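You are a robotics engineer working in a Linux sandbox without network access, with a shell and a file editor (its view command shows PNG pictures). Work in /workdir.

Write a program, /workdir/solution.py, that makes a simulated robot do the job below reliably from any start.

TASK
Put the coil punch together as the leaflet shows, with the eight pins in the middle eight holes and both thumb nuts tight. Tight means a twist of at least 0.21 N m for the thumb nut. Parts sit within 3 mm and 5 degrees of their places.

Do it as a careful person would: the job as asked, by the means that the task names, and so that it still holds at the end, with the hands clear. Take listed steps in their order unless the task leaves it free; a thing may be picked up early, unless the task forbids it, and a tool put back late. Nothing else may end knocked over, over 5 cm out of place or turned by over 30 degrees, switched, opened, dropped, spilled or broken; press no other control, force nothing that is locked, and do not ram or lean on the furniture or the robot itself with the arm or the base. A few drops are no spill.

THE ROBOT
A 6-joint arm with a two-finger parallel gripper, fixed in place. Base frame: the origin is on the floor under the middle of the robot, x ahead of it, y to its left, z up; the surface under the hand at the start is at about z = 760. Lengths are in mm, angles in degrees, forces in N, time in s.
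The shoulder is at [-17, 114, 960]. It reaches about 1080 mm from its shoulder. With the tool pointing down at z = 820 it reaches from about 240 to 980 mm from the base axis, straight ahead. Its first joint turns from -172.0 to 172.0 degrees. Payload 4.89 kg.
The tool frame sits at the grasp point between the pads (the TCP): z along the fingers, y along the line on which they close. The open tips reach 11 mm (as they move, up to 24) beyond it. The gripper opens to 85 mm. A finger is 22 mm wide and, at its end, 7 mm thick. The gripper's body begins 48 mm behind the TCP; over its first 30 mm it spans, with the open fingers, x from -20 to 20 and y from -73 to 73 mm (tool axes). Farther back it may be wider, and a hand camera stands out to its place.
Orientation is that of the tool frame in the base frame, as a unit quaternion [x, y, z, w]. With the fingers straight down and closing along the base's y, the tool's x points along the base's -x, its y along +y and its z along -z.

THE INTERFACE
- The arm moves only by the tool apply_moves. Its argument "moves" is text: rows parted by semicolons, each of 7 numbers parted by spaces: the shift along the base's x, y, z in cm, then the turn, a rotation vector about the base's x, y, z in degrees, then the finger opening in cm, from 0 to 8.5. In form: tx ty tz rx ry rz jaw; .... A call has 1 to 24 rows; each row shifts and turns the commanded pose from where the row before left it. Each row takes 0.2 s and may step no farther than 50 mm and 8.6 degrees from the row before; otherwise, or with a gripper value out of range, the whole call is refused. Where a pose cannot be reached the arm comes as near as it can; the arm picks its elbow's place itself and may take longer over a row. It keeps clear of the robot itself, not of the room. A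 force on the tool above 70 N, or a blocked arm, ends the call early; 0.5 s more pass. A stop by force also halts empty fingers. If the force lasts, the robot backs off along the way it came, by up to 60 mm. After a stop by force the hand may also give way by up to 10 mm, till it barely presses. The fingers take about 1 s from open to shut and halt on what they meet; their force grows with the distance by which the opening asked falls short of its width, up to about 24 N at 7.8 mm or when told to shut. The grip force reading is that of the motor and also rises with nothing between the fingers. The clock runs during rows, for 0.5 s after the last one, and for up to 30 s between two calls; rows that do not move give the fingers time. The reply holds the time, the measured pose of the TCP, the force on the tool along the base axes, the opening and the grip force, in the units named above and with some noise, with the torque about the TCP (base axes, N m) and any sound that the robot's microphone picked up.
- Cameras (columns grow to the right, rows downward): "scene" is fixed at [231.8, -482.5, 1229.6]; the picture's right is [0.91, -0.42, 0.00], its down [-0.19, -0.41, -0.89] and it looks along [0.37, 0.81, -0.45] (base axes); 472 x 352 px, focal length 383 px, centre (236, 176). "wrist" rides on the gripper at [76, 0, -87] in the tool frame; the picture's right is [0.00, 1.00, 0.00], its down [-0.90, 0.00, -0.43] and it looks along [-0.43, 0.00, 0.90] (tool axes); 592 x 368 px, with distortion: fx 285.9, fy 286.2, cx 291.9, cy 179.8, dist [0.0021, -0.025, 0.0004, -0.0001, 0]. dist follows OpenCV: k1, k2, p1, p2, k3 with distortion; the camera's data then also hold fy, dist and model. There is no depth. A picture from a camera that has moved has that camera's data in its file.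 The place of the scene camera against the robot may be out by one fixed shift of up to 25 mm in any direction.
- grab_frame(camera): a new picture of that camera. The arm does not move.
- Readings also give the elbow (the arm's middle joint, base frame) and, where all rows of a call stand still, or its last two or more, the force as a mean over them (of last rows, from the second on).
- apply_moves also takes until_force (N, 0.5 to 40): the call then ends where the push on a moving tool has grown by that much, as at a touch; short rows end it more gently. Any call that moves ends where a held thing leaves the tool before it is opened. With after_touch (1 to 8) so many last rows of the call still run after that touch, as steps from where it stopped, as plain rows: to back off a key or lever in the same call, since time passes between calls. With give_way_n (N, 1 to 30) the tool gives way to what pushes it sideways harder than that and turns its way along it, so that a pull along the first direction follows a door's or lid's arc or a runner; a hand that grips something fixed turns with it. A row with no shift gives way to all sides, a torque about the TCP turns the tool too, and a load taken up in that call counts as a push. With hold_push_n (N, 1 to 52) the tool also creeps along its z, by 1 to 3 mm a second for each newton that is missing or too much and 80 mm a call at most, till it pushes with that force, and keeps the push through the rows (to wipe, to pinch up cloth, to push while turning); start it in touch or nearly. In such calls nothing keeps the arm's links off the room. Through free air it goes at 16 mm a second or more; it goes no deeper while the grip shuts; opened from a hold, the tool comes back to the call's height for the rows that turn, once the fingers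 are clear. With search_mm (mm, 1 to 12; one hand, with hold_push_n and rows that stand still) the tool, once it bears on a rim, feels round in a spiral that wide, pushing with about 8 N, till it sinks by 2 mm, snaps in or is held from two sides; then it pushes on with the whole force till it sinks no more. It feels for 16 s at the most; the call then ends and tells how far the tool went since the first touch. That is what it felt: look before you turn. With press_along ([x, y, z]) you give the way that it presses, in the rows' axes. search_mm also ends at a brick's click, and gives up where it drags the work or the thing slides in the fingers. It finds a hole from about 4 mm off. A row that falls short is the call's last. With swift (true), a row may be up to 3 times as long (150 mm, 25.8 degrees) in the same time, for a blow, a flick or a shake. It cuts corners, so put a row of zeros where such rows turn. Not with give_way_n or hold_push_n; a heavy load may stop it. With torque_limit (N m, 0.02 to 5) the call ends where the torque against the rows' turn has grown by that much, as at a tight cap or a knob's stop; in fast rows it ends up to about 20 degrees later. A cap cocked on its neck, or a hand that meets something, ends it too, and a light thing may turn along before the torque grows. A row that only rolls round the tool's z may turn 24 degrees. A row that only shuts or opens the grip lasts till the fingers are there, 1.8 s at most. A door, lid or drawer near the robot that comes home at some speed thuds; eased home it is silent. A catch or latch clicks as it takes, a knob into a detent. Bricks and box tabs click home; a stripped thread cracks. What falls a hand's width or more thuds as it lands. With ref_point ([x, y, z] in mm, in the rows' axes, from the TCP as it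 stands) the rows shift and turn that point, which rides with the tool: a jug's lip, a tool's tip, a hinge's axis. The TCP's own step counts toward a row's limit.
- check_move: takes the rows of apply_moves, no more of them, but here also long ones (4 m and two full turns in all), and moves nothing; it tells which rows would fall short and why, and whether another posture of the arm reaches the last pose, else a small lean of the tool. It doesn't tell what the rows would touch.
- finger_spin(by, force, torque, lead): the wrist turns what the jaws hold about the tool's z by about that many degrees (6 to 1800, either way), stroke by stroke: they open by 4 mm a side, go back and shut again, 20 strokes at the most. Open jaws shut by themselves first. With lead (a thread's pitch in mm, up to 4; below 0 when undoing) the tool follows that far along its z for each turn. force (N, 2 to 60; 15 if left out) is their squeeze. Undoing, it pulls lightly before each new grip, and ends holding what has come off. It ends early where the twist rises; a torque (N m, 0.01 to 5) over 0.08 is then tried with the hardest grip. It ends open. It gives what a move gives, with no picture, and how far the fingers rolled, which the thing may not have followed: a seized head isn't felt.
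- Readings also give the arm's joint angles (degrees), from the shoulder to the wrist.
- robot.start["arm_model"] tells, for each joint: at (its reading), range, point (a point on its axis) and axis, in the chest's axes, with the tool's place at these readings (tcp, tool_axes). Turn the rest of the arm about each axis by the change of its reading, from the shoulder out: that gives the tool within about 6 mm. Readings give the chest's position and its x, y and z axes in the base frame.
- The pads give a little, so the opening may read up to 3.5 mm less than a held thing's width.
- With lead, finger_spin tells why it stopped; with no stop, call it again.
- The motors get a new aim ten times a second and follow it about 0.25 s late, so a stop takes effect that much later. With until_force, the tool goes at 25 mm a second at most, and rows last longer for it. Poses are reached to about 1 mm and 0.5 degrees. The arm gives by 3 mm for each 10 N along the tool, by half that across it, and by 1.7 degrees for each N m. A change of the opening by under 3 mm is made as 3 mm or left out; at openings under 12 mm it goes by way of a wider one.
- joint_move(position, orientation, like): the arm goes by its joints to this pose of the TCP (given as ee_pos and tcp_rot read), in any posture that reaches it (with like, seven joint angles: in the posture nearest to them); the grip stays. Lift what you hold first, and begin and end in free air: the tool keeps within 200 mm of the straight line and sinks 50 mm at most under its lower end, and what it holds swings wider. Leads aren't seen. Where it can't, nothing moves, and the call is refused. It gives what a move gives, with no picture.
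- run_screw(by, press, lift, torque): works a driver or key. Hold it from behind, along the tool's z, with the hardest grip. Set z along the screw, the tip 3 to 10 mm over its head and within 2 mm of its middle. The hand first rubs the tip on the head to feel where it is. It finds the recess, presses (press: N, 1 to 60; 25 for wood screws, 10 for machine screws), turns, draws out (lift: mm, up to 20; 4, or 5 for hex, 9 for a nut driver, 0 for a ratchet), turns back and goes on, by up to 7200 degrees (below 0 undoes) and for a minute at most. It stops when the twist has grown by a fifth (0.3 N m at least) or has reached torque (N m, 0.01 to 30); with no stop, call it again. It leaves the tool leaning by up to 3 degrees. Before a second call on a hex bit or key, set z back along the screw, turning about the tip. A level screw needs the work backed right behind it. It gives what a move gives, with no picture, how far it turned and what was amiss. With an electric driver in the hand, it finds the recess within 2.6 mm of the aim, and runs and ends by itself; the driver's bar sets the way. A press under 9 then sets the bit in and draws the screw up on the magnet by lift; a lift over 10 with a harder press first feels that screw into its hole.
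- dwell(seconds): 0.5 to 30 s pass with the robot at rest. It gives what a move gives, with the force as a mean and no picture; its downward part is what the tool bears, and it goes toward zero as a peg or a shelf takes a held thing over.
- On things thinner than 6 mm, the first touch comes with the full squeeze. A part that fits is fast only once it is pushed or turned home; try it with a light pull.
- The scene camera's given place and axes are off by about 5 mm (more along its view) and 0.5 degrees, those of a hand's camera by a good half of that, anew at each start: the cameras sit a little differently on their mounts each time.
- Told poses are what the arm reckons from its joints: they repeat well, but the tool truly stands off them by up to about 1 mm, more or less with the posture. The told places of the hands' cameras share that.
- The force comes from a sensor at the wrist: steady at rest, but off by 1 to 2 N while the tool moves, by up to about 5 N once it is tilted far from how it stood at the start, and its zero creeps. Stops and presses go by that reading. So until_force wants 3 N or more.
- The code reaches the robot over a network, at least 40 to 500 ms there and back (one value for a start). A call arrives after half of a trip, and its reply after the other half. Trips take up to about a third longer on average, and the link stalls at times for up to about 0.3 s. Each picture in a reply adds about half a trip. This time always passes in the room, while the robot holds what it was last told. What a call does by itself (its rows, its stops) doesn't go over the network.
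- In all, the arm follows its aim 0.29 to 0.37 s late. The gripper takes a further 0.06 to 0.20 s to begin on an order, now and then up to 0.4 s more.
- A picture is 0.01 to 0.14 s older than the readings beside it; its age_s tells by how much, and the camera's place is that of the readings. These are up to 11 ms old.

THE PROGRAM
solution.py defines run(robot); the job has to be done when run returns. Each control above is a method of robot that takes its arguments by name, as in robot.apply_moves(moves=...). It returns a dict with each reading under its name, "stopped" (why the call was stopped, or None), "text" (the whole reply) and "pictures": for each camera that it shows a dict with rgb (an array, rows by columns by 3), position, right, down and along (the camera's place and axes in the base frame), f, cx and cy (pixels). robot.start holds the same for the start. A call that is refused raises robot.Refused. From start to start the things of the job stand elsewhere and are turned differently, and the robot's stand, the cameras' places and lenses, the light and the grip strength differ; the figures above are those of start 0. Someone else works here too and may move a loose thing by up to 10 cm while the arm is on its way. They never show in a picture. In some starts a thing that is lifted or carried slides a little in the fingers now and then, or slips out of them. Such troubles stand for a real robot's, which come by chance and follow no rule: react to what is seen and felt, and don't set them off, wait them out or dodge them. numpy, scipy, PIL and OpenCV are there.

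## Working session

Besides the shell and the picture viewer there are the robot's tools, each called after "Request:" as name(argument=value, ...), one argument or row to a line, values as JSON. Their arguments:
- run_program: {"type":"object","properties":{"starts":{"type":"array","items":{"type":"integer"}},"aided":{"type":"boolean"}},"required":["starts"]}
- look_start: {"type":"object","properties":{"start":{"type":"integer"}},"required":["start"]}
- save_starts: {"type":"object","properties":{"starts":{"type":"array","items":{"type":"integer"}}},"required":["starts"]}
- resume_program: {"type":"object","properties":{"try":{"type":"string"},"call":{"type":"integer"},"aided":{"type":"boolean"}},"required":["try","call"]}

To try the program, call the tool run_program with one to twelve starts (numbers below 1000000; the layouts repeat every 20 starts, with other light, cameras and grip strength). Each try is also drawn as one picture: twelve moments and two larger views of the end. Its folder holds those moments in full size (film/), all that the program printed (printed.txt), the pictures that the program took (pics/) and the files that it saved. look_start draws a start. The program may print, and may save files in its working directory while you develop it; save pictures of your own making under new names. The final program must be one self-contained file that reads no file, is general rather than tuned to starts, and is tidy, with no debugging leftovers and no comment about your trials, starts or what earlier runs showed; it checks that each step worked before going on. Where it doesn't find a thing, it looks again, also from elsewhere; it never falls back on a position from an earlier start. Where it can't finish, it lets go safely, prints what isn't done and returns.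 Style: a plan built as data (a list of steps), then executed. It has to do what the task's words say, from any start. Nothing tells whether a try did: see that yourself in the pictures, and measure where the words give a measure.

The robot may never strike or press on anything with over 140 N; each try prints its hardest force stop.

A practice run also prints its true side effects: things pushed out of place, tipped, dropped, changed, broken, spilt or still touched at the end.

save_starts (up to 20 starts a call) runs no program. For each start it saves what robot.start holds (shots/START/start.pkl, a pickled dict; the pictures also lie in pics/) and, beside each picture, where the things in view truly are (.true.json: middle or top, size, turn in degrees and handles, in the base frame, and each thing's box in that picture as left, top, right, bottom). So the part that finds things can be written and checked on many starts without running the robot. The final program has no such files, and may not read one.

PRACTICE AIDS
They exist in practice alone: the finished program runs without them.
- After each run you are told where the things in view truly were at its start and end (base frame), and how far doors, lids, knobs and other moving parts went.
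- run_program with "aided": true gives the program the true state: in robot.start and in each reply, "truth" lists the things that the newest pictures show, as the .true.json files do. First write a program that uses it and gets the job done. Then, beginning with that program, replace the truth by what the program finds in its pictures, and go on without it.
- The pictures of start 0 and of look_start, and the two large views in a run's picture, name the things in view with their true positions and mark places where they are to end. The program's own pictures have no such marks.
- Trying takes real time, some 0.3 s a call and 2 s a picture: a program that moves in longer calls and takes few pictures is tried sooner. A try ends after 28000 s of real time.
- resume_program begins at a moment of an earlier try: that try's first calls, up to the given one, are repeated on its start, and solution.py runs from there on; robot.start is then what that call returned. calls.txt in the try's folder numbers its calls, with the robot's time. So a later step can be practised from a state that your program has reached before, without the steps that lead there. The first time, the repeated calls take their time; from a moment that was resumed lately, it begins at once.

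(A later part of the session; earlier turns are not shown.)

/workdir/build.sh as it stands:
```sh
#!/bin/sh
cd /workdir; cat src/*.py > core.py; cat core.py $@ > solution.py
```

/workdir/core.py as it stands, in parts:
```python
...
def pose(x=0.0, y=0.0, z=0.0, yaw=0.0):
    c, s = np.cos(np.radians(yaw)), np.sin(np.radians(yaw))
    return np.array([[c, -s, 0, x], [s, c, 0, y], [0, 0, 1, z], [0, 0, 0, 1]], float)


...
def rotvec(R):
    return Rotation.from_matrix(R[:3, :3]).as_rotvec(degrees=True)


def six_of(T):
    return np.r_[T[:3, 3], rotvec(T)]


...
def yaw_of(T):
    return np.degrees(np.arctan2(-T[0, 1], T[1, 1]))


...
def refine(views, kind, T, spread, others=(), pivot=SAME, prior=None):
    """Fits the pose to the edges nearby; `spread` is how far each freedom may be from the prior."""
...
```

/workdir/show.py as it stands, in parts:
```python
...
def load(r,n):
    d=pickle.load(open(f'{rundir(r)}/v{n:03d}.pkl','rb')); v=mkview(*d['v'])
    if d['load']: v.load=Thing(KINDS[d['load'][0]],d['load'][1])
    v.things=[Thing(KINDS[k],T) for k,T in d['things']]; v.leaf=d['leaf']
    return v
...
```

```bash
cd /workdir && ./lg 014 | head -150; cat devlib.py; ls runs
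```

```text
[0] == find the parts t=0 cpu=0
[3] leaflet [870. 360.] -97 0.54
[3] leaflet [890. 365.] -95 0.65
[35] fit calibrate punch base [11] d [0.42 0.27 0.64 -0.01 0.02 -0.04] at [739. 214.5 760.6] -91.01 sup 0.98/321
[35] fit calibrate punch base [12] d [0.17 -0.27 0.81 0.15 -0.05 -0.03] at [738.4 214.8 760.8] -90.99 sup 0.95/354
[35] fit calibrate punch base [13] d [0.2 -0.53 0.69 0.06 -0.04 -0.05] at [738.2 214.7 760.7] -91.01 sup 0.97/354
[35] fit calibrate punch base [14] d [0.43 -0.2 0.93 0.03 -0.02 -0.02] at [738.5 215.8 760.9] -90.99 sup 0.97/347
[35] calib [-0.07 0.27 0.99 0. 0.04 -0.11] [738.78 215.15 760.] -90.8772619828336
[35] == paper stop on the dowels t=58 cpu=17
[39] fit measure paper stop [15] d [0.2 0.43 -0.32 0. -0. -0.11] at [611.9 -21. 759.7] 175.0 sup 1.00/82
[48] settle [0.41 0.23 -0.58] [-0.16 0.01 -0.22]
[50] move 8 {6} OK z 28.7 F [-0.1 0.3 0.3] M [-0.05 -0.02 0.03] w 31.7
[56] fit weigh_up paper stop [16] d [-0.54 0.92 -0.14 0.06 -0.2 0.3] at [715.1 226.2 910.9] -91.48 sup 0.80/64
[56] fit measure punch base [16] d [-0.28 -0.39 0.04 0. -0. 0.01] at [738.4 215.4 760.] -90.87 sup 0.96/273
[64] settle [0.01 0.06 0.53] [-0.06 0.01 0.2]
[65] move 9 {7} OK z 76.5 F [-0.4 0.3 -0.3] M [-0.06 -0.05 0.01] w 19.9
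[66] move 2 {8} OK z 72.8 F [0. 0.4 0.1] M [-0.08 -0.01 0.02] w 19.9
[67] move 5 {3} STOP row 5: F; the commanded pose now lies on the row's line, as far along z 68.7 F [-0.3 0. 0.6] M [-0.02 -0.07 0.02] w 19.9
[70] fit confirm paper stop [17] d [-0.2 0.7 -0.4 -0.13 -0. -0.09] at [708. 278.6 799.6] -90.96 sup 1.00/76
[70] == stripper plate on the posts t=107 cpu=17
[74] fit measure stripper plate [18] d [0.12 -0.12 -0.44 0. -0. 0.13] at [663.6 512. 773.6] -90.31 sup 0.87/239
[76] settle [-0.12 0.3 -0.27] [0.08 0.24 0.02]
[78] move 8 {6} OK z 35.5 F [0.3 -0.3 0.1] M [0.03 0.01 0.03] w 45.6
[84] fit weigh_up stripper plate [19] d [0.85 0.9 -0.05 0. -0.06 0.07] at [707.5 191.3 910.] -90.75 sup 0.80/162
[84] fit measure punch base [19] d [0.13 0.42 -0.43 0. 0. -0.11] at [738.8 215.3 759.6] -90.98 sup 0.98/167
[89] settle [0.13 -0.06 0.01] [0.02 0.25 0.04]
[90] move 9 {7} OK z 140.0 F [-2.9 -0.5 -2.5] M [-0.02 -0.01 0.08] w 34.1
[91] move 19 {8} STOP row 6: F; the commanded pose now lies on the row's line, as far along z 128.8 F [-0.7 0.1 -2.8] M [-0.05 -0.07 0.07] w 34.1
[92] move 16 {8} STOP row 3: F; the commanded pose now lies on the row's line, as far along z 128.8 F [-0.3 -0.6 -2.3] M [0.03 -0.03 0.06] w 34.1
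[93] move 16 {8} STOP row 3: F; the commanded pose now lies on the row's line, as far along z 128.8 F [-0.2 -0.7 -2.3] M [0.1 -0.03 0.03] w 34.1
[94] move 16 {8} STOP row 5: F; the commanded pose now lies on the row's line, as far along z 120.1 F [-0.5 -0.3 -1.3] M [0.01 -0.02 0.05] w 34.1
[95] move 5 {3} STOP row 2: F; the commanded pose now lies on the row's line, as far along z 120.1 F [-1. -0.5 -2.2] M [0.04 -0.1 0.08] w 34.1
[98] fit confirm stripper plate [20] d [1.06 -0.25 -2.41 -0.03 -0.04 0.48] at [763.5 213.8 800.2] -90.5 sup 0.12/227
[98] == spring 1 on its post t=146 cpu=18
[102] fit measure die spring [21] d [-0.46 0.64 -0.28 -0. 0. 0.] at [613.3 333.5 759.7] -100.0 sup 0.85/81
[106] settle [0.21 -0.22 -0.37] [0.11 0.02 -0.04]
[108] move 8 {6} OK z 37.1 F [-0.6 0. 0.4] M [-0.03 -0.09 0.02] w 29.5
[114] fit weigh_up die spring [22] d [-0. 0.56 -0.02 0.05 0. -0.] at [740.3 236.6 909.6] -91.11 sup 0.67/51
[114] fit weigh_up die spring [22] d [-0.1 0.42 -0.63 0.13 0.59 -0.] at [741. 236.8 908.2] -91.12 sup 0.57/51
[114] fit measure punch base [22] d [-0.09 -0.24 -0.05 -0. 0. 0.08] at [738.6 215.4 759.6] -90.9 sup 0.74/141
[117] settle [0.02 0.16 0.12] [0.1 0.26 0.18]
[118] move 9 {7} OK z 155.9 F [-0.1 -0.3 -0.3] M [0.02 -0.03 0.01] w 17.5
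[119] move 17 {8} OK z 89.2 F [-0.2 -0.8 -0.5] M [0.09 -0.04 0.01] w 17.5
[120] move 5 {3} STOP row 5: F; the commanded pose now lies on the row's line, as far along z 86.3 F [-0.7 0.4 0.4] M [-0.06 -0.13 0.01] w 17.5
[123] fit confirm die spring [23] d [-0.03 0.04 0.66 -0.06 -0.02 -0.] at [765.1 313. 809.2] -90.9 sup 0.86/69
[123] == spring 2 on its post t=184 cpu=19
[127] fit measure die spring [24] d [-0.33 0.34 0.08 -0. 0. -0.] at [466.8 -23.6 760.1] -100.0 sup 0.86/81
[131] settle [0.03 0.22 -0.11] [0. 0. 0.17]
[133] move 8 {6} OK z 37.2 F [-0.3 0.1 0.4] M [-0.03 -0.04 0.02] w 30.5
[139] fit weigh_up die spring [25] d [-0.26 0.24 0.08 -0.01 0.25 0.] at [713.2 183.9 909.4] -91.01 sup 0.62/53
[139] fit weigh_up die spring [25] d [0.21 0.89 -0.5 -0.15 0.42 0.] at [714.2 184.4 908.] -91.01 sup 0.76/62
[139] fit measure punch base [25] d [0.01 0.24 0.06 0. -0. 0.12] at [738.8 215.4 759.6] -90.78 sup 0.96/134
[144] settle [-0.12 -0.05 0.13] [-0.18 0.07 -0.28]
[145] move 9 {7} OK z 157.3 F [-0.1 -0.5 0.1] M [0.05 -0.01 0.01] w 18.0
[146] move 17 {8} OK z 90.9 F [-0.1 -0.6 -0.2] M [0.07 -0.05 0.02] w 18.0
[147] move 5 {3} OK z 86.2 F [-0.9 -0.3 2.2] M [0.05 -0.1 0.01] w 18.0
[150] fit confirm die spring [26] d [-0.44 -0.75 -0.25 0.04 0.12 -0.] at [761.7 117.5 808.4] -90.78 sup 0.86/63
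[150] == pin carrier on the springs t=224 cpu=20
[154] fit measure pin carrier [27] d [-0.44 -0.08 -0.52 -0. -0. 0.09] at [728.7 511.6 773.5] -90.29 sup 1.00/203
[155] settle [0.11 -0. -0.35] [0.08 -0.08 -0.13]
[157] move 8 {6} OK z 38.4 F [-0.7 -0.3 -0.2] M [0.03 -0.12 0.02] w 45.6
[163] fit weigh_up pin carrier [28] d [0.53 0.86 -0.1 0.01 -0.14 -0.] at [708.3 191.4 910.8] -90.28 sup 0.92/161
[163] fit measure punch base [28] d [0.48 -0.28 0.31 0. -0. 0.47] at [738.5 214.9 759.9] -90.94 sup 0.97/65
[185] settle [0.17 -0.1 -0.04] [-0.14 0.34 -0.]
[186] move 9 {7} OK z 144.1 F [-0.6 -0.1 -2.] M [0.01 -0.08 0.] w 34.1
[187] move 11 {8} STOP row 6: F; the commanded pose now lies on the row's line, as far along z 131.6 F [-0.7 0. -0.7] M [-0.01 -0.04 0.02] w 34.1
[188] move 8 {8} STOP row 3: F; the commanded pose now lies on the row's line, as far along z 131.6 F [-0.2 -0.1 -0.6] M [0.02 -0.1 0.02] w 34.1
[189] move 8 {8} STOP row 3: F; the commanded pose now lies on the row's line, as far along z 131.6 F [-0.2 -0.3 -0.1] M [0.07 -0.1 0.04] w 34.1
[190] move 8 {8} STOP row 3: F; the commanded pose now lies on the row's line, as far along z 131.6 F [-0.4 -0.1 -0.2] M [0.04 -0.13 -0.02] w 34.1
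[191] move 5 {3} STOP row 4: F; the commanded pose now lies on the row's line, as far along z 131.6 F [-0.9 -0.3 -1.8] M [-0.05 -0.15 0.03] w 34.1
[194] fit confirm pin carrier [29] d [-0.75 -0.19 -0.52 0.05 0.13 0.12] at [763.3 215.3 833.4] -90.83 sup 0.97/188
[194] == pin 1 in its hole t=285 cpu=20
[199] fit measure punch pin [30] d [0.36 0.54 -0.35 -0. -0. 0.] at [722.4 18.6 763.7] 61.8 sup 0.77/48
[201] settle [-0.25 0.26 -0.15] [0.06 0.57 0.21]
[203] move 8 {6} OK z 70.1 F [-0.5 -0.3 0.2] M [0.04 -0.07 0.02] w 22.8
[210] fit weigh_up punch pin [31] d [-1.16 0.35 -0.23 0.25 -0.19 -0.] at [765.5 259.9 857.2] -91.15 sup 0.79/58
[210] fit measure pin carrier [31] d [0.19 -0.16 -0.07 0. -0. 0.12] at [763.4 215.1 833.9] -90.82 sup 0.96/107
[219] settle [-0.1 -0.13 -0.23] [0.09 -0.19 -0.13]
[220] move 9 {4} OK z 146.6 F [-1. -0.1 0.3] M [0. -0.11 0.01] w 10.8
[221] move 9 {8} OK z 114.0 F [-1.1 -0.3 0.3] M [0.02 -0.12 0.01] w 10.8
[222] move 5 {3} STOP row 5: F; the commanded pose now lies on the row's line, as far along z 111.3 F [-1.2 0. 0.9] M [0. -0.19 0.] w 10.8
[225] fit confirm punch pin [32] d [-1.02 1.01 -1.01 -0.19 -0.29 0.] at [765.3 259.9 803.9] -90.94 sup 0.67/30
[225] == pin 2 in its hole t=334 cpu=21
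[229] fit measure punch pin [33] d [0.2 -0.56 -0.18 0. -0. 0.] at [687. 10.8 763.8] 101.8 sup 0.82/50
[230] settle [-0.18 -0.28 -0.18] [0.16 0.02 -0.29]
[232] move 8 {6} OK z 70.5 F [-1. -0.3 0.7] M [0.05 -0.13 0.01] w 23.5
[239] fit weigh_up punch pin [34] d [-0.76 0.57 -0.01 0.68 -0.9 0.] at [765.4 248.3 858.1] -90.96 sup 0.78/59
[239] fit measure pin carrier [34] d [-0.26 -0.13 0.27 0. -0. -0.26] at [764. 215.3 834.1] -91.07 sup 0.92/109
[243] settle [0.1 0.1 -0.12] [-0.24 -0.16 -0.13]
[244] move 9 {4} OK z 147.2 F [0.1 -0.1 -0.1] M [0. 0.01 0.01] w 10.8
[245] move 9 {8} OK z 114.5 F [-0.5 0.2 -0.1] M [-0.04 -0.09 0.03] w 10.8
[246] move 5 {3} STOP row 5: F; the commanded pose now lies on the row's line, as far along z 111.7 F [-0.3 -0.3 0.2] M [0.01 -0.08 0.01] w 10.8
[249] fit confirm punch pin [35] d [-1.04 0.65 -0.59 -0.14 -0.32 0.] at [764.7 247.3 804.3] -90.94 sup 0.82/28
[249] == pin 3 in its hole t=373 cpu=22
[254] fit measure punch pin [36] d [1.21 0.28 -0.32 0. -0. 0.] at [728.7 -11.1 763.7] 61.8 sup 0.77/48
[262] settle [-0.11 0.25 -0.02] [-0.35 -0.08 -0.05]
[264] move 8 {6} OK z 70.9 F [-0.4 -0.2 0.1] M [0.01 -0.06 0.03] w 23.3
[271] fit weigh_up punch pin [37] d [-1.08 0.84 -0.19 0.41 -0.38 -0.] at [764.9 235.5 858.] -91.05 sup 0.81/57
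[271] fit measure pin carrier [37] d [0.03 0.2 -0.32 0. -0. 0.11] at [764.2 215.3 833.8] -90.97 sup 0.96/107
[277] settle [0.04 -0.06 0.65] [-0.01 -0.15 0.05]
[278] move 9 {4} OK z 146.4 F [-0.5 0.1 0.4] M [-0.03 -0.02 0.02] w 10.8
[279] move 8 {8} OK z 114.6 F [-0.2 0. 0.7] M [-0.04 -0.01 0.03] w 10.8
[280] move 5 {3} STOP row 5: F; the commanded pose now lies on the row's line, as far along z 111.6 F [-0.3 0. 0.6] M [0.01 -0.04 0.03] w 10.8
[283] fit confirm punch pin [38] d [-1.25 0.44 -0.82 -0.15 -0.35 0.] at [764.3 234.8 804.1] -90.94 sup 0.64/28
[283] == pin 4 in its hole t=426 cpu=23
[287] fit measure punch pin [39] d [0.43 0.36 -0.16 -0. -0. 0.] at [693.2 -18.3 763.8] 101.8 sup 0.76/50
[289] settle [0.08 -0.01 0.14] [-0.06 -0.25 -0.22]
[291] move 8 {6} OK z 69.8 F [-0.1 0.1 0.] M [-0.03 -0.02 0.03] w 23.5
[298] fit weigh_up punch pin [40] d [-0.95 0.66 0. 0.35 -0.36 -0.] at [764.8 222.2 858.6] -90.88 sup 0.82/57
[298] fit measure pin carrier [40] d [-0.06 -0.01 -0.05 0. -0. 0.05] at [764.2 215.3 833.7] -90.92 sup 0.97/105
[301] settle [0.15 0.06 -0.27] [0.19 0.28 -0.05]
[302] move 9 {4} OK z 145.8 F [0.1 -0.3 -0.2] M [0.01 0.07 0.] w 10.8
[303] move 9 {8} OK z 113.5 F [-1.3 -1. 0.5] M [0.02 -0.08 0.03] w 10.8
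[304] move 5 {3} STOP row 5: F; the commanded pose now lies on the row's line, as far along z 111.2 F [-0.9 -0.6 1.1] M [0.05 -0.09 0.03] w 10.8
[307] fit confirm punch pin [41] d [-1.03 0.84 -1.05 -0.16 -0.3 0.] at [764.5 221.9 803.9] -90.94 sup 0.72/29
[307] == pin 5 in its hole t=464 cpu=23
[312] fit measure punch pin [42] d [0.22 0.31 -0.32 0. -0. 0.] at [734.8 -40.4 763.7] 61.8 sup 0.79/48
[314] settle [-0.35 0.09 0.08] [0.26 0.02 -0.05]
[316] move 8 {6} OK z 70.4 F [-0.4 -0.5 0.2] M [0.07 -0.06 0.03] w 23.3
[323] fit weigh_up punch pin [43] d [-1.04 0.36 -0.34 0.36 0.24 -0.] at [763.2 211.1 858.1] -90.92 sup 0.70/57
[323] fit measure pin carrier [43] d [-0.24 -0.2 -0.19 0. -0. 0.03] at [764. 215.6 833.6] -90.89 sup 0.99/106
[330] settle [0.15 0. -0.07] [0.05 -0.23 0.13]
[331] move 9 {4} OK z 146.1 F [-0.3 -0.6 0.5] M [0.05 -0.04 0.01] w 10.8
[332] move 9 {8} OK z 113.4 F [-0.5 -1. -0.4] M [0.06 -0.07 0.01] w 10.8
[333] move 5 {3} STOP row 5: F; the commanded pose now lies on the row's line, as far along z 111.8 F [-0.6 -0.6 0.5] M [0.06 -0.11 0.01] w 10.8
[336] fit confirm punch pin [44] d [-1.03 0.65 -0.63 -0.22 -0.3 0.] at [764.1 209.2 804.3] -90.94 sup 0.72/29
[336] == pin 6 in its hole t=510 cpu=24
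[340] fit measure punch pin [45] d [0.38 0.27 -0.05 0. -0. 0.] at [699.4 -47.7 764.] 101.8 sup 0.72/50
[342] settle [-0.29 -0.1 -0.15] [0.16 0.02 0.19]
[344] move 8 {6} OK z 71.6 F [-0.6 -0.7 0.2] M [0.06 -0.09 0.03] w 23.5
[351] fit weigh_up punch pin [46] d [-0.55 -0.03 -0.33 0.67 1.96 0.] at [765.8 195.1 858.5] -90.83 sup 0.70/54
[351] fit measure pin carrier [46] d [0.26 0.36 0.21 0. -0. -0.03] at [764.4 215.3 833.8] -90.92 sup 1.00/91
[358] settle [-0.13 0.06 0.25] [-0.06 0.23 -0.13]
[359] move 9 {4} STOP row 7: F; the commanded pose now lies on the row's line, as far along z 153.4 F [-0.2 -0.5 1.] M [0.05 -0.05 0.02] w 10.8
[363] fit weigh_up punch pin [47] d [-0.13 0.35 0.08 0.2 -0.07 -0.] at [763.6 196.3 857.5] -90.74 sup 0.62/56
[363] fit weigh_up punch pin [47] d [0.43 0.33 -0.78 0.14 0.68 -0.] at [763.5 190.3 855.4] -90.6 sup 0.56/57
[363] fit measure pin carrier [47] d [0.04 -0.29 -0.08 0. -0. 0.03] at [764.1 215.3 833.7] -90.9 sup 0.99/86
[369] settle [0.02 -0.19 0.14] [-0.05 -0.3 -0.11]
[370] move 9 {4} STOP row 7: F; the commanded pose now lies on the row's line, as far along z 153.5 F [0.3 -0.4 -0.2] M [0.05 0. 0.01] w 10.8
[374] fit weigh_up punch pin [48] d [-0.1 0.11 0. 0.21 0.17 0.] at [763.5 195.4 857.8] -90.75 sup 0.68/57
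[374] fit weigh_up punch pin [48] d [1.72 0.24 -1.74 0.25 -0.44 0.] at [763.3 188.1 860.7] -90.65 sup 0.68/57
[374] fit measure pin carrier [48] d [0.04 -0.19 0.39 0. -0. 0.] at [763.9 215.2 834.1] -90.9 sup 1.00/85
[380] settle [0.17 0.12 0.04] [0.12 -0.1 -0.11]
[381] move 9 {4} STOP row 5: F; the commanded pose now lies on the row's line, as far along z 153.6 F [-0.6 -0.3 0.5] M [0.02 -0.11 0.] w 10.8
[385] fit weigh_up punch pin [49] d [-0.04 0.07 -0.15 0.04 0.88 -0.] at [763.4 195.4 857.6] -90.73 sup 0.65/57
[385] fit weigh_up punch pin [49] d [-0.14 0.13 -0.37 0.23 0.75 0.] at [763.3 189.1 858.] -90.55 sup 0.65/57
[385] fit measure pin carrier [49] d [-0.02 0.17 -0.2 0. -0. 0.] at [764.1 215.3 833.9] -90.9 sup 1.00/86
[388] settle [-0.01 0.12 -0.54] [-0.05 0.18 -0.19]
[389] move 9 {4} STOP row 7: F; the commanded pose now lies on the row's line, as far along z 153.3 F [-0.2 -0.4 0.9] M [0.03 -0.06 0.03] w 10.8
[393] fit weigh_up punch pin [50] d [-0.14 -0.16 0.04 -0.22 0.15 -0.] at [764.4 195.1 857.5] -91.22 sup 0.79/57
import pickle,json,time,glob,sys
from PIL import Image
from core import *
np.set_printoptions(precision=1,suppress=True,linewidth=200)
PIC0=pickle.load(open('/workdir/shots/0/start.pkl','rb'))['pictures']['wrist']
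def mkview(rgb,told,tool,opening,fix=np.eye(4)):
    p=dict(PIC0);p.update(rgb=rgb,right=told[:3,0],down=told[:3,1],along=told[:3,2],position=told[:3,3]); return View(p,fix,tool,opening)
def truth(s):
    T={}
    for c in ['scene','wrist']:
        for t in json.load(open(f'/workdir/shots/{s%20}/pics/000_{c}.true.json'))['things']: T[(t['name'],tuple(t['centre']))]=t
    return list(T.values())
def overlay(view,things,sc=2,others=()):
    im=cv2.resize(view.rgb.astype(np.uint8),None,fx=sc,fy=sc,interpolation=cv2.INTER_CUBIC)
    for t in things:
        o=Outline(view,t.kind,t.pose,others)
        if len(o.uv)<4: continue
        m,f=o.match(1.5)
        for u,ok in zip((o.uv+.5)*sc-.5,f&(abs(m)<.7)): cv2.circle(im,tuple(np.round(u).astype(int).tolist()),1,(0,255,0) if ok else (255,0,255),-1)
    return im
def tile(ims,nc,fn='/workdir/v/s.png'):
    ims=list(ims)
    while len(ims)%nc: ims.append(ims[0]*0)
    Image.fromarray(np.vstack([np.hstack(ims[i:i+nc]) for i in range(0,len(ims),nc)])).save(fn)
002_start1
003_start0
004_start1
005_start1
006_start1
007_start20
007_start21
007_start22
007_start23
007_start24
007_start25
007_start26
007_start27
007_start28
007_start29
008_start2
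009_start10
009_start11
009_start12
009_start13
009_start14
009_start15
009_start16
009_start17
009_start18
009_start19
010_start15
011_start15
012_start15
013_start15
014_start15
015_start15
016_start15
017_start15
```

View /workdir/start0/pics/000_scene.png

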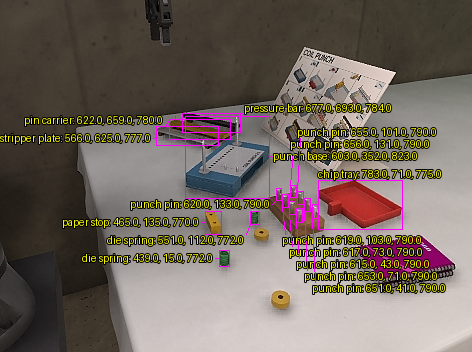

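```bash
cd /workdir && tail -40 solution.py | cut -c1-260; ls runs/017_start15 runs/014_start15 | head -40; tail -5 runs/014_start15/calls.txt | cut -c1-200; cat runs/014_start15/printed.txt | head -30
```

```text
import pickle,numpy as np
def run(robot):
    out=[]
    def go(d):
        n=int(np.ceil(np.linalg.norm(d)/30)); r=robot.apply_moves(moves=';'.join(['%f %f %f 0 0 0 0'%tuple(np.array(d)/10/n)]*n+['0 0 0 0 0 0 0']))
        out.append(robot.grab_frame(camera='wrist')['pictures']['wrist']['rgb'])
    go((0,0,10)); go((28,0,0)); go((-70,0,0)); go((-100,0,0)); go((0,0,100)); go((142,0,-40))
    pickle.dump(out,open('o.pkl','wb'))
runs/014_start15:
calls.txt
film
film.png
log.txt
pics
printed.txt
solution.py
v000.pkl
v001.pkl
v002.pkl
v003.pkl
v004.pkl
v005.pkl
v006.pkl
v007.pkl
v008.pkl
v009.pkl
v010.pkl
v011.pkl
v012.pkl
v013.pkl
v014.pkl
v015.pkl
v016.pkl
v017.pkl
v018.pkl
v019.pkl
v020.pkl
v021.pkl
v022.pkl
v023.pkl
v024.pkl
v025.pkl
v026.pkl
v027.pkl
v028.pkl
v029.pkl
v030.pkl
v031.pkl
396 583.3 s apply_moves
397 584.6 s apply_moves
398 586.0 s apply_moves
399 587.9 s apply_moves
400 589.0 s apply_moves
paper stop on the dowels [-0.2   0.7  -0.4  -0.13 -0.   -0.09] 1.0 76
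stripper plate on the posts [ 1.06 -0.25 -2.41 -0.03 -0.04  0.48] 0.12 227
spring 1 on its post [-0.03  0.04  0.66 -0.06 -0.02 -0.  ] 0.86 69
spring 2 on its post [-0.44 -0.75 -0.25  0.04  0.12 -0.  ] 0.86 63
pin carrier on the springs [-0.75 -0.19 -0.52  0.05  0.13  0.12] 0.97 188
pin 1 in its hole [-1.02  1.01 -1.01 -0.19 -0.29  0.  ] 0.67 30
pin 2 in its hole [-1.04  0.65 -0.59 -0.14 -0.32  0.  ] 0.82 28
pin 3 in its hole [-1.25  0.44 -0.82 -0.15 -0.35  0.  ] 0.64 28
pin 4 in its hole [-1.03  0.84 -1.05 -0.16 -0.3   0.  ] 0.72 29
pin 5 in its hole [-1.03  0.65 -0.63 -0.22 -0.3   0.  ] 0.72 29
CRASH                                                                  ~^^^^^
  File "solution.py", line 1388, in put_on
    seat = self.thread_on(step)
  File "solution.py", line 1382, in thread_on
    raise Trouble(f"the {step.kind.name} does not go on")
<run_path>.Trouble: the punch pin does not go on
```

```bash
cd /workdir && cat > solution.py <<'EOF'
import numpy as np
np.set_printoptions(precision=2,suppress=True)
from scipy.spatial.transform import Rotation as R
def run(robot):
    at=np.zeros(4)
    p0=np.array(robot.start['ee_pos']); r0=R.from_quat(robot.start['tcp_rot'])
    print('start',p0,robot.start['wrist_force'])
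    def go(*t):
        nonlocal at
        d=np.array(t,float)-at; at=np.array(t,float)
        r=robot.apply_moves(moves='%f %f %f 0 0 %f 0;'%(d[0]/10,d[1]/10,d[2]/10,d[3])+';'.join(['0 0 0 0 0 0 0']*4))
        print(t,np.array(r['ee_pos'])-p0,(R.from_quat(r['tcp_rot'])*r0.inv()).as_rotvec(degrees=True),r['wrist_force'],r['wrist_torque'],r['stopped'] or '')
    go(0,0,0,0)
    for x in (-1,-2,-1,-2.5,-1.2,0.2,-1): go(x,0,0,0)
    for y in (1.2,0,-1.2,0,1.6,-1.6,0): go(-1,y,0,0)
    for a in (0.7,-0.7,1,-1,0): go(-1,0,0,a)
EOF
python - <<'EOF'
import json
for t in json.load(open('/workdir/shots/15/pics/000_scene.true.json'))['things']:
    if t['name'] in('punch base','stripper plate'): print(t)
EOF
```

```text
{'name': 'punch base', 'centre': [738.0, 215.0, 823.0], 'size': [250.0, 130.0, 125.0], 'yaw': -91.0, 'tilt': 0, 'foot_top_z': [760.0, 885.0], 'box': [214, 134, 307, 208]}
{'name': 'stripper plate', 'centre': [663.0, 511.0, 777.0], 'size': [230.0, 34.0, 6.0], 'yaw': -90.0, 'tilt': 0, 'foot_top_z': [774.0, 780.0], 'box': [155, 146, 204, 170]}
```

Request:
resume_program(
  try="014_start15",
  call=90,
)

```text
start 15: the program ran to its end; ended at 171 s after 20 calls; force stops 0; side effects: die stripper is still touched; picture: runs/018_start15/film.png
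truly, at the start (base frame, mm): punch base middle [738.0, 215.0, 823.0], turned -91.0 degrees; chip tray middle [905.0, 34.0, 775.0], turned -177.0 degrees; paper stop middle [612.0, -22.0, 770.0], turned -5.0 degrees; stripper plate middle [663.0, 511.0, 777.0], turned -90.0 degrees; pin carrier middle [728.0, 511.0, 780.0], turned -90.0 degrees; pressure bar middle [510.0, 529.0, 770.0], turned 108.0 degrees; punch pin middle [687.0, 10.0, 790.0], turned -78.0 degrees; punch pin middle [693.0, -19.0, 790.0], turned -78.0 degrees; punch pin middle [699.0, -49.0, 790.0], turned -78.0 degrees; punch pin middle [705.0, -78.0, 790.0], turned -78.0 degrees; punch pin middle [722.0, 17.0, 790.0], turned -78.0 degrees; punch pin middle [728.0, -12.0, 790.0], turned -78.0 degrees; punch pin middle [734.0, -41.0, 790.0], turned -78.0 degrees; punch pin middle [741.0, -71.0, 790.0], turned -78.0 degrees; die spring middle [467.0, -25.0, 772.0], turned -23.0 degrees; die spring middle [613.0, 333.0, 772.0], turned 9.0 degrees
truly, at the end (base frame, mm): punch base middle [738.0, 215.0, 823.0], turned -91.0 degrees; chip tray middle [905.0, 34.0, 775.0], turned -177.0 degrees; paper stop middle [708.0, 278.0, 810.0], turned 89.0 degrees; stripper plate middle [763.0, 215.0, 881.0], turned -91.0 degrees; pin carrier middle [728.0, 511.0, 780.0], turned -90.0 degrees; pressure bar middle [510.0, 529.0, 770.0], turned 108.0 degrees; punch pin middle [687.0, 10.0, 790.0], turned -78.0 degrees; punch pin middle [693.0, -19.0, 790.0], turned -78.0 degrees; punch pin middle [699.0, -49.0, 790.0], turned -78.0 degrees; punch pin middle [705.0, -78.0, 790.0], turned -78.0 degrees; punch pin middle [722.0, 17.0, 790.0], turned -78.0 degrees; punch pin middle [728.0, -12.0, 790.0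], turned -78.0 degrees; punch pin middle [734.0, -41.0, 790.0], turned -78.0 degrees; punch pin middle [741.0, -71.0, 790.0], turned -78.0 degrees; die spring middle [467.0, -25.0, 772.0], turned -23.0 degrees; die spring middle [613.0, 333.0, 772.0], turned 9.0 degrees
start [764.1 215.8 900.2] [-2.9, -0.5, -2.5]
(0, 0, 0, 0) [0. 0. 0.] [0. 0. 0.] [-2.8, -1.1, -2.1] [0.02, 0.01, 0.07] 
(-1, 0, 0, 0) [-0.1  0.  -0.1] [-0.   -0.16  0.  ] [-0.8, 0.3, -3.0] [-0.05, -0.05, 0.06] 
(-2, 0, 0, 0) [-1.3 -0.4 -0.3] [-0.   -0.16 -0.08] [0.0, -0.3, -3.3] [0.04, -0.03, 0.03] 
(-1, 0, 0, 0) [-0.1 -0.4 -0.4] [-0.   -0.16  0.  ] [-1.0, -0.3, -3.6] [0.03, -0.07, 0.07] 
(-2.5, 0, 0, 0) [-1.7 -0.3 -0.6] [-0.   -0.16 -0.08] [0.2, -0.7, -3.1] [0.09, 0.0, 0.02] 
(-1.2, 0, 0, 0) [-1.7 -0.3 -0.6] [-0.   -0.16 -0.08] [0.1, -0.3, -3.2] [0.03, -0.02, 0.02] 
(0.2, 0, 0, 0) [-0.1 -0.1 -0.3] [ 0.08 -0.08  0.  ] [-1.4, -0.6, -3.2] [0.05, -0.05, 0.1] 
(-1, 0, 0, 0) [-0.1 -0.1 -0.3] [ 0.08 -0.08  0.  ] [-1.5, -0.5, -3.2] [0.03, -0.04, 0.06] 
(-1, 1.2, 0, 0) [-0.5 -0.1 -0.1] [-0.16 -0.16 -0.08] [-0.3, -4.4, -2.6] [0.02, -0.03, 0.01] 
(-1, 0, 0, 0) [-0.4 -0.1 -0.2] [-0.   -0.16 -0.08] [-0.3, -0.4, -3.0] [-0.01, -0.04, 0.0] 
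(-1, -1.2, 0, 0) [-0.4 -1.7 -0.5] [ 0.08 -0.24  0.  ] [-0.7, 0.0, -3.4] [-0.03, -0.04, 0.03] 
(-1, 0, 0, 0) [-0.3 -0.3 -0.5] [ 0.08 -0.24 -0.08] [-0.4, -0.7, -3.0] [0.06, -0.07, -0.01] 
(-1, 1.6, 0, 0) [-0.3 -0.2 -0.3] [-0.   -0.16 -0.08] [-0.3, -3.9, -2.8] [0.0, -0.02, 0.01] 
(-1, -1.6, 0, 0) [-0.1 -1.5 -0.5] [ 0.08 -0.24  0.  ] [-0.5, -0.6, -3.2] [0.07, -0.01, 0.03] 
(-1, 0, 0, 0) [-0.3 -0.4 -0.5] [ 0.08 -0.24 -0.08] [-0.4, -0.5, -3.7] [0.01, -0.08, -0.01] 
(-1, 0, 0, 0.7) [-0.8 -0.4 -0.6] [-0.08  0.08  0.49] [-1.9, 0.2, -3.5] [-0.05, -0.03, -0.18] 
(-1, 0, 0, -0.7) [-0.8 -0.3  0. ] [ 0.   -0.   -0.57] [0.0, -0.2, -3.4] [-0.01, 0.05, 0.26] 
(-1, 0, 0, 1) [-0.8 -0.3 -0.1] [-0.08  0.08  0.49] [-0.2, 0.3, -2.7] [-0.06, 0.0, -0.27] 
(-1, 0, 0, -1) [-0.8 -0.3 -0.2] [ 0.    0.16 -0.73] [-0.2, 0.0, -3.0] [-0.07, 0.01, 0.73] 
(-1, 0, 0, 0) [-0.7 -0.4 -0.5] [-0.08 -0.08 -0.57] [-0.1, -0.3, -3.3] [0.01, -0.06, 0.0]
```

```bash
cd /workdir && ./build.sh dev_log.py && OMP_NUM_THREADS=1 python show.py 014 2 1 None 19o
```

```text
(no output)
```

View /workdir/v/s.png

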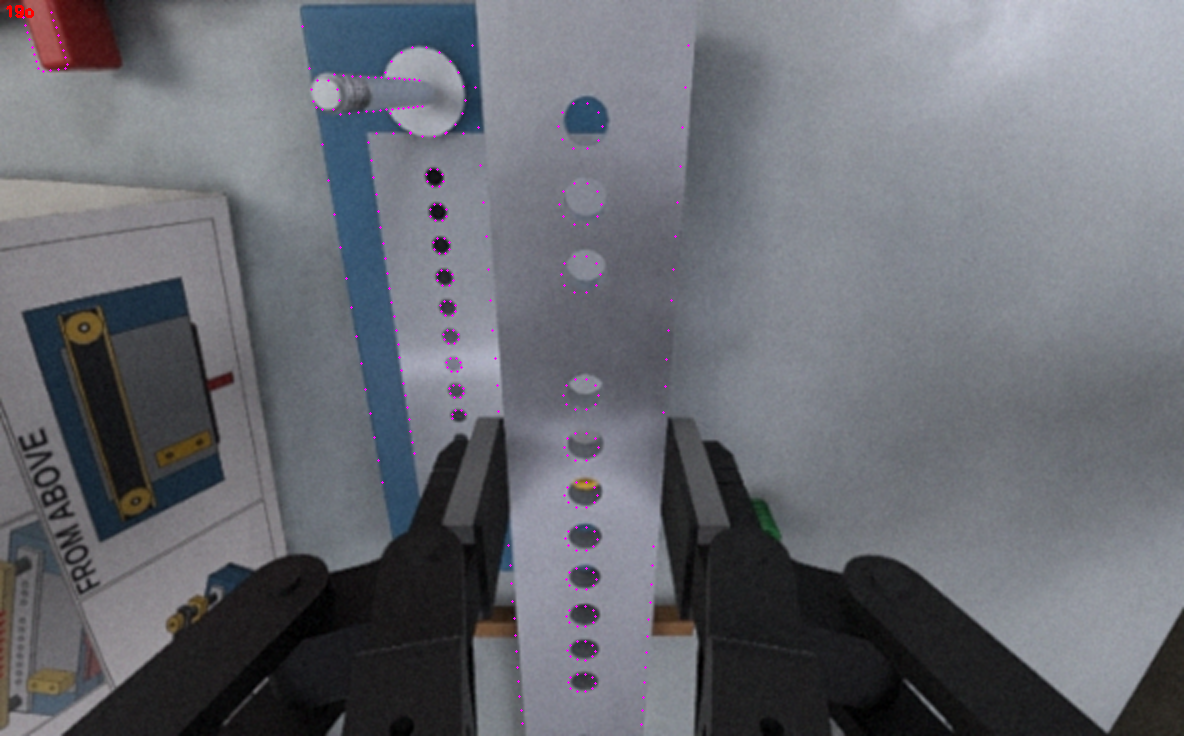

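```bash
cd /workdir && ls runs/014_start15/pics | head -5; cat runs/014_start15/pics/$(ls runs/014_start15/pics | grep wrist.json | sed -n 20p); for s in 0 1 2 3 15; do python - <<EOF
import pickle
p=pickle.load(open('shots/$s/start.pkl','rb'))['pictures']['wrist']
print({k:v for k,v in p.items() if k!='rgb'})
EOF
done
```

```text
000_scene.json
000_scene.png
000_wrist.json
000_wrist.png
003_wrist.json
{"position": [662.7, 436.4, 953.7], "right": [-1.0, 0.0053, -0.0054], "down": [0.0024, 0.9034, 0.4288], "along": [0.0072, 0.4287, -0.9034], "f": 285.9, "cx": 291.9, "cy": 179.8, "fy": 286.2, "dist": [0.0021, -0.025, 0.0004, -0.0001, 0], "model": "radial", "age_s": 0.106}{'position': array([ 385.6,  434. , 1189.5]), 'right': array([-5.e-04,  1.e+00,  4.e-04]), 'down': array([9.026e-01, 2.000e-04, 4.304e-01]), 'along': array([ 4.304e-01,  6.000e-04, -9.026e-01]), 'f': 285.9, 'cx': 291.9, 'cy': 179.8, 'fy': 286.2, 'dist': array([ 0.0021, -0.025 ,  0.0004, -0.0001,  0.    ]), 'model': 'radial', 'age_s': 0.044}
{'position': array([ 484.1,    8.5, 1114. ]), 'right': array([0.0031, 1.    , 0.001 ]), 'down': array([ 0.9024, -0.0032,  0.4308]), 'along': array([ 4.308e-01, -5.000e-04, -9.024e-01]), 'f': 285.9, 'cx': 291.9, 'cy': 179.8, 'fy': 286.2, 'dist': array([ 0.0021, -0.025 ,  0.0004, -0.0001,  0.    ]), 'model': 'radial', 'age_s': 0.032}
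{'position': array([ 483.6,    4.9, 1195.3]), 'right': array([-1.e-04,  1.e+00,  9.e-04]), 'down': array([ 9.020e-01, -4.000e-04,  4.316e-01]), 'along': array([ 4.316e-01,  9.000e-04, -9.020e-01]), 'f': 285.9, 'cx': 291.9, 'cy': 179.8, 'fy': 286.2, 'dist': array([ 0.0021, -0.025 ,  0.0004, -0.0001,  0.    ]), 'model': 'radial', 'age_s': 0.045}
{'position': array([ 545.7,   -9.6, 1190.2]), 'right': array([4.e-04, 1.e+00, 7.e-04]), 'down': array([ 9.020e-01, -6.000e-04,  4.318e-01]), 'along': array([ 4.318e-01,  4.000e-04, -9.020e-01]), 'f': 285.9, 'cx': 291.9, 'cy': 179.8, 'fy': 286.2, 'dist': array([ 0.0021, -0.025 ,  0.0004, -0.0001,  0.    ]), 'model': 'radial', 'age_s': 0.032}
{'position': array([ 480.8,  -60. , 1180.6]), 'right': array([ 7.e-04,  1.e+00, -4.e-04]), 'down': array([ 9.020e-01, -5.000e-04,  4.318e-01]), 'along': array([ 4.318e-01, -7.000e-04, -9.020e-01]), 'f': 285.9, 'cx': 291.9, 'cy': 179.8, 'fy': 286.2, 'dist': array([ 0.0021, -0.025 ,  0.0004, -0.0001,  0.    ]), 'model': 'radial', 'age_s': 0.098}
```

```bash
cd /workdir && cat > t_b.py <<'EOF'
from show import *
np.set_printoptions(precision=2,suppress=True,linewidth=200)
for n in (11,12,13,14,16,17,19,20,22,23,25,26,28,29):
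    v=load('014',n); v.pose=v.told
    b=[t for t in v.things if t.kind is BASE][0]
    oth=[t for t in v.things if t is not b and not (v.load and np.allclose(t.pose,v.load.pose))]
    B=pose(738.5,215.2,760,-90.9)
    f=refine([v],BASE,B,(5,5,5,2,2,3),oth); f=refine([v],BASE,f.pose,(5,5,5,2,2,3),oth)
    g=refine([v],BASE,f.pose,(5,5,5,0,0,3),oth,prior=B)
    print(n,'tool',v.tool[:3,3],round(yaw_of(v.tool)),'6dof',f.pose[:3,3]-B[:3,3],rotvec(f.pose@inv(B)),'%.2f/%d'%(f.support,f.count),'| 4dof',g.pose[:3,3]-B[:3,3],rotvec(g.pose@inv(B))[2].round(2),'%.2f'%g.support)
for n in (16,19,22,25,28):
    v=load('014',n); L=v.load; v.load=None; v.pose=v.told
    f=refine([v],L.kind,L.pose,(3,3,3,2,2,3)); f=refine([v],L.kind,f.pose,(3,3,3,2,2,3))
    print(n,L.kind.name,'in tool',six_of(inv(v.tool)@f.pose@inv(DOWN))[:3],'world',f.pose[:3,3],rotvec(f.pose@inv(pose(yaw=yaw_of(f.pose)))),yaw_of(f.pose).round(2),f.support)
EOF
OMP_NUM_THREADS=1 python t_b.py
```

```text
11 tool [ 711.79  208.19 1010.34] 108 6dof [ 0.46 -0.69  0.64] [ 0.02  0.01 -0.11] 0.98/321 | 4dof [ 0.47 -0.71  0.65] -0.11 0.98
12 tool [ 711.01  206.83 1010.64] 18 6dof [-0.07 -0.43  0.81] [-0.06 -0.14 -0.09] 0.95/354 | 4dof [-0.18 -0.41  0.85] -0.07 0.95
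13 tool [ 650.97  230.68 1040.3 ] 17 6dof [-0.33 -0.46  0.69] [-0.05 -0.06 -0.11] 0.97/354 | 4dof [-0.38 -0.44  0.71] -0.09 0.97
14 tool [ 710.24  208.29 1010.34] -72 6dof [0.02 0.55 0.93] [-0.02 -0.03 -0.09] 0.97/347 | 4dof [-0.01  0.57  0.96] -0.09 0.97
16 tool [714.54 225.26 940.02] -1 6dof [-0.7   0.15  0.79] [ 0.01 -0.09 -0.08] 0.96/279 | 4dof [-0.79  0.15  0.83] -0.09 0.96
17 tool [706.97 277.81 899.16] -1 6dof [-0.32  0.14  0.81] [ 0.04 -0.15 -0.08] 0.96/234 | 4dof [-0.43  0.13  0.82] -0.13 0.96
19 tool [708.36 192.02 931.91] 89 6dof [ 0.47 -0.61  0.3 ] [ 0.01 -0.11 -0.16] 0.99/168 | 4dof [ 0.4  -0.61  0.35] -0.19 0.98
20 tool [765.04 216.17 950.17] 89 6dof [ 0.12 -0.64  1.14] [-0.17  0.66  0.07] 0.60/146 | 4dof [ 0.35 -0.64  1.06] -0.07 0.57
22 tool [740.68 236.47 947.06] 29 6dof [-0.65 -0.13  0.2 ] [ 0.17  0.19 -0.09] 0.75/142 | 4dof [-0.52 -0.15  0.35] -0.11 0.74
23 tool [765.59 312.89 916.18] 29 6dof [-0.66  0.02  0.33] [-0.   -0.14 -0.1 ] 0.78/90 | 4dof [-0.68  0.05  0.22] -0.04 0.83
25 tool [713.32 183.58 946.6 ] -11 6dof [-0.18  0.17  0.44] [-0.1  -0.1  -0.06] 0.93/137 | 4dof [-0.28  0.21  0.42] 0.0 0.96
26 tool [760.89 116.86 916.07] -11 6dof [-0.31  0.36  0.54] [-0.07 -0.17 -0.06] 0.99/83 | 4dof [-0.4   0.43  0.53] -0.07 0.99
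28 tool [709.16 191.55 935.72] 90 6dof [-0.31 -0.99  1.95] [-0.   -0.08 -0.13] 0.95/65 | 4dof [-0.33 -0.97  1.93] -0.16 0.95
29 tool [764.49 215.1  961.8 ] 89 6dof [ 0.11 -0.57  0.61] [-0.23 -0.04  0.04] 0.83/123 | 4dof [ 0.08 -0.47  0.57] -0.01 0.81
16 paper stop in tool [-0.86  0.57 29.08] world [715.28 225.83 910.93] [-0.77 -0.73 -0.  ] -91.61 0.828125
19 stripper plate in tool [ 1.29  0.83 21.09] world [707.53 190.63 910.82] [-0.17  0.15  0.  ] -90.86 0.8024691358024691
22 die spring in tool [ 0.65  0.02 37.41] world [740.23 235.97 909.65] [-1.32 -0.29 -0.  ] -91.11 0.6458333333333334
25 die spring in tool [-0.2   0.92 37.53] world [713.44 184.49 909.07] [ 0.29  0.56 -0.  ] -91.01 0.7868852459016393
28 pin carrier in tool [ 0.75  0.8  24.12] world [708.33 190.71 911.6 ] [-0.   -0.03 -0.  ] -90.39 0.9192546583850931
```

```bash
cd /workdir && cat > solution.py <<'EOF'
import numpy as np,pickle
np.set_printoptions(precision=2,suppress=True)
from scipy.spatial.transform import Rotation as R
def run(robot):
    at=np.zeros(4); out=[]
    p0=np.array(robot.start['ee_pos']); r0=R.from_quat(robot.start['tcp_rot'])
    def go(*t,pic=False):
        nonlocal at
        d=np.array(t,float)-at; at=np.array(t,float)
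        r=robot.apply_moves(moves='%f %f %f 0 0 %f 0;'%(d[0]/10,d[1]/10,d[2]/10,d[3])+';'.join(['0 0 0 0 0 0 0']*4))
        print(t,np.array(r['ee_pos'])-p0,(R.from_quat(r['tcp_rot'])*r0.inv()).as_rotvec(degrees=True),r['wrist_force'],r['wrist_torque'],r['stopped'] or '')
        if pic: out.append((robot.grab_frame(camera='wrist')['pictures']['wrist'],r['ee_pos'],r['tcp_rot'],r['width']))
    go(0,0,0,0,pic=True)
    for x in (-2,-3.5,-4.5,-2,0.5,-2): go(x,-1,0,0,pic=x in(-3.5,-4.5,.5))
    for y in (-2.5,-3.7,-1,1,-1): go(-2,y,0,0,pic=y in (-3.7,1))
    go(-2,-1,15,0,pic=True); go(-30,-1,30,0,pic=True); go(-55,-20,30,0,pic=True)
    pickle.dump(out,open('o.pkl','wb'))
EOF
```

```text
(no output)
```

Request:
resume_program(
  try="014_start15",
  call=90,
)

```text
start 15: the program ran to its end; ended at 164 s after 24 calls; force stops 0; side effects: die stripper is still touched; picture: runs/019_start15/film.png
truly, at the start (base frame, mm): punch base middle [738.0, 215.0, 823.0], turned -91.0 degrees; chip tray middle [905.0, 34.0, 775.0], turned -177.0 degrees; paper stop middle [612.0, -22.0, 770.0], turned -5.0 degrees; stripper plate middle [663.0, 511.0, 777.0], turned -90.0 degrees; pin carrier middle [728.0, 511.0, 780.0], turned -90.0 degrees; pressure bar middle [510.0, 529.0, 770.0], turned 108.0 degrees; punch pin middle [687.0, 10.0, 790.0], turned -78.0 degrees; punch pin middle [693.0, -19.0, 790.0], turned -78.0 degrees; punch pin middle [699.0, -49.0, 790.0], turned -78.0 degrees; punch pin middle [705.0, -78.0, 790.0], turned -78.0 degrees; punch pin middle [722.0, 17.0, 790.0], turned -78.0 degrees; punch pin middle [728.0, -12.0, 790.0], turned -78.0 degrees; punch pin middle [734.0, -41.0, 790.0], turned -78.0 degrees; punch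 pin middle [741.0, -71.0, 790.0], turned -78.0 degrees; die spring middle [467.0, -25.0, 772.0], turned -23.0 degrees; die spring middle [613.0, 333.0, 772.0], turned 9.0 degrees
truly, at the end (base frame, mm): punch base middle [738.0, 215.0, 823.0], turned -91.0 degrees; chip tray middle [905.0, 34.0, 775.0], turned -177.0 degrees; paper stop middle [708.0, 278.0, 810.0], turned 89.0 degrees; stripper plate middle [710.0, 195.0, 911.0], turned -91.0 degrees; pin carrier middle [728.0, 511.0, 780.0], turned -90.0 degrees; pressure bar middle [510.0, 529.0, 770.0], turned 108.0 degrees; punch pin middle [687.0, 10.0, 790.0], turned -78.0 degrees; punch pin middle [693.0, -19.0, 790.0], turned -78.0 degrees; punch pin middle [699.0, -49.0, 790.0], turned -78.0 degrees; punch pin middle [705.0, -78.0, 790.0], turned -78.0 degrees; punch pin middle [722.0, 17.0, 790.0], turned -78.0 degrees; punch pin middle [728.0, -12.0, 790.0], turned -78.0 degrees; punch pin middle [734.0, -41.0, 790.0], turned -78.0 degrees; punch pin middle [741.0, -71.0, 790.0], turned -78.0 degrees; die spring middle [467.0, -25.0, 772.0], turned -23.0 degrees; die spring middle [613.0, 333.0, 772.0], turned 9.0 degrees
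(0, 0, 0, 0) [0. 0. 0.] [0. 0. 0.] [-2.8, -1.1, -2.1] [0.02, 0.01, 0.07] 
(-2, -1, 0, 0) [-1.3 -1.7 -0.2] [-0.   -0.16 -0.08] [-0.2, 0.6, -3.0] [-0.09, -0.03, 0.0] 
(-3.5, -1, 0, 0) [-1.8 -1.3 -0.2] [ 0.08 -0.41 -0.08] [5.2, 0.5, -4.3] [-0.11, 0.0, 0.08] 
(-4.5, -1, 0, 0) [-1.8 -1.3 -0.2] [ 0.08 -0.41 -0.08] [4.7, -0.1, -4.1] [-0.04, -0.07, 0.07] 
(-2, -1, 0, 0) [-1.7 -1.3 -0.3] [ 0.08 -0.24  0.  ] [0.8, 0.1, -3.2] [-0.02, 0.05, 0.06] 
(0.5, -1, 0, 0) [ 0.  -1.  -0.6] [ 0.   -0.   -0.08] [-3.8, -0.1, -2.9] [-0.08, 0.04, 0.05] 
(-2, -1, 0, 0) [-1.4 -1.4  0.2] [-0.   -0.16 -0.08] [0.2, 0.0, -3.1] [-0.02, 0.0, 0.0] 
(-2, -2.5, 0, 0) [-1.3 -1.9  0.2] [ 0.16 -0.16 -0.08] [0.1, 2.6, -3.3] [0.01, 0.02, -0.01] 
(-2, -3.7, 0, 0) [-1.6 -1.9  0.5] [ 0.24 -0.24  0.  ] [0.7, 5.4, -3.1] [0.08, 0.01, 0.04] 
(-2, -1, 0, 0) [-1.3 -1.9 -0.3] [-0.   -0.16 -0.08] [-0.2, -0.2, -3.0] [0.03, -0.05, 0.01] 
(-2, 1, 0, 0) [-1.5 -0.3  0. ] [-0.   -0.16 -0.08] [0.7, -3.4, -2.4] [-0.02, 0.06, 0.03] 
(-2, -1, 0, 0) [-1.2 -1.4 -0.3] [-0.   -0.16 -0.08] [0.5, -0.5, -3.2] [0.06, 0.06, -0.01] 
(-2, -1, 15, 0) [-1.2 -1.6 14.7] [-0.   -0.16 -0.08] [-0.3, 0.2, -3.7] [-0.05, -0.06, -0.02] 
(-30, -1, 30, 0) [-29.5  -1.2  29.5] [-0.   -0.16 -0.08] [0.2, -0.4, -3.0] [0.03, 0.01, 0.0] 
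(-55, -20, 30, 0) [-54.4 -20.   29.5] [-0.   -0.16 -0.08] [-0.8, 0.1, -3.6] [-0.02, -0.13, -0.01]
```

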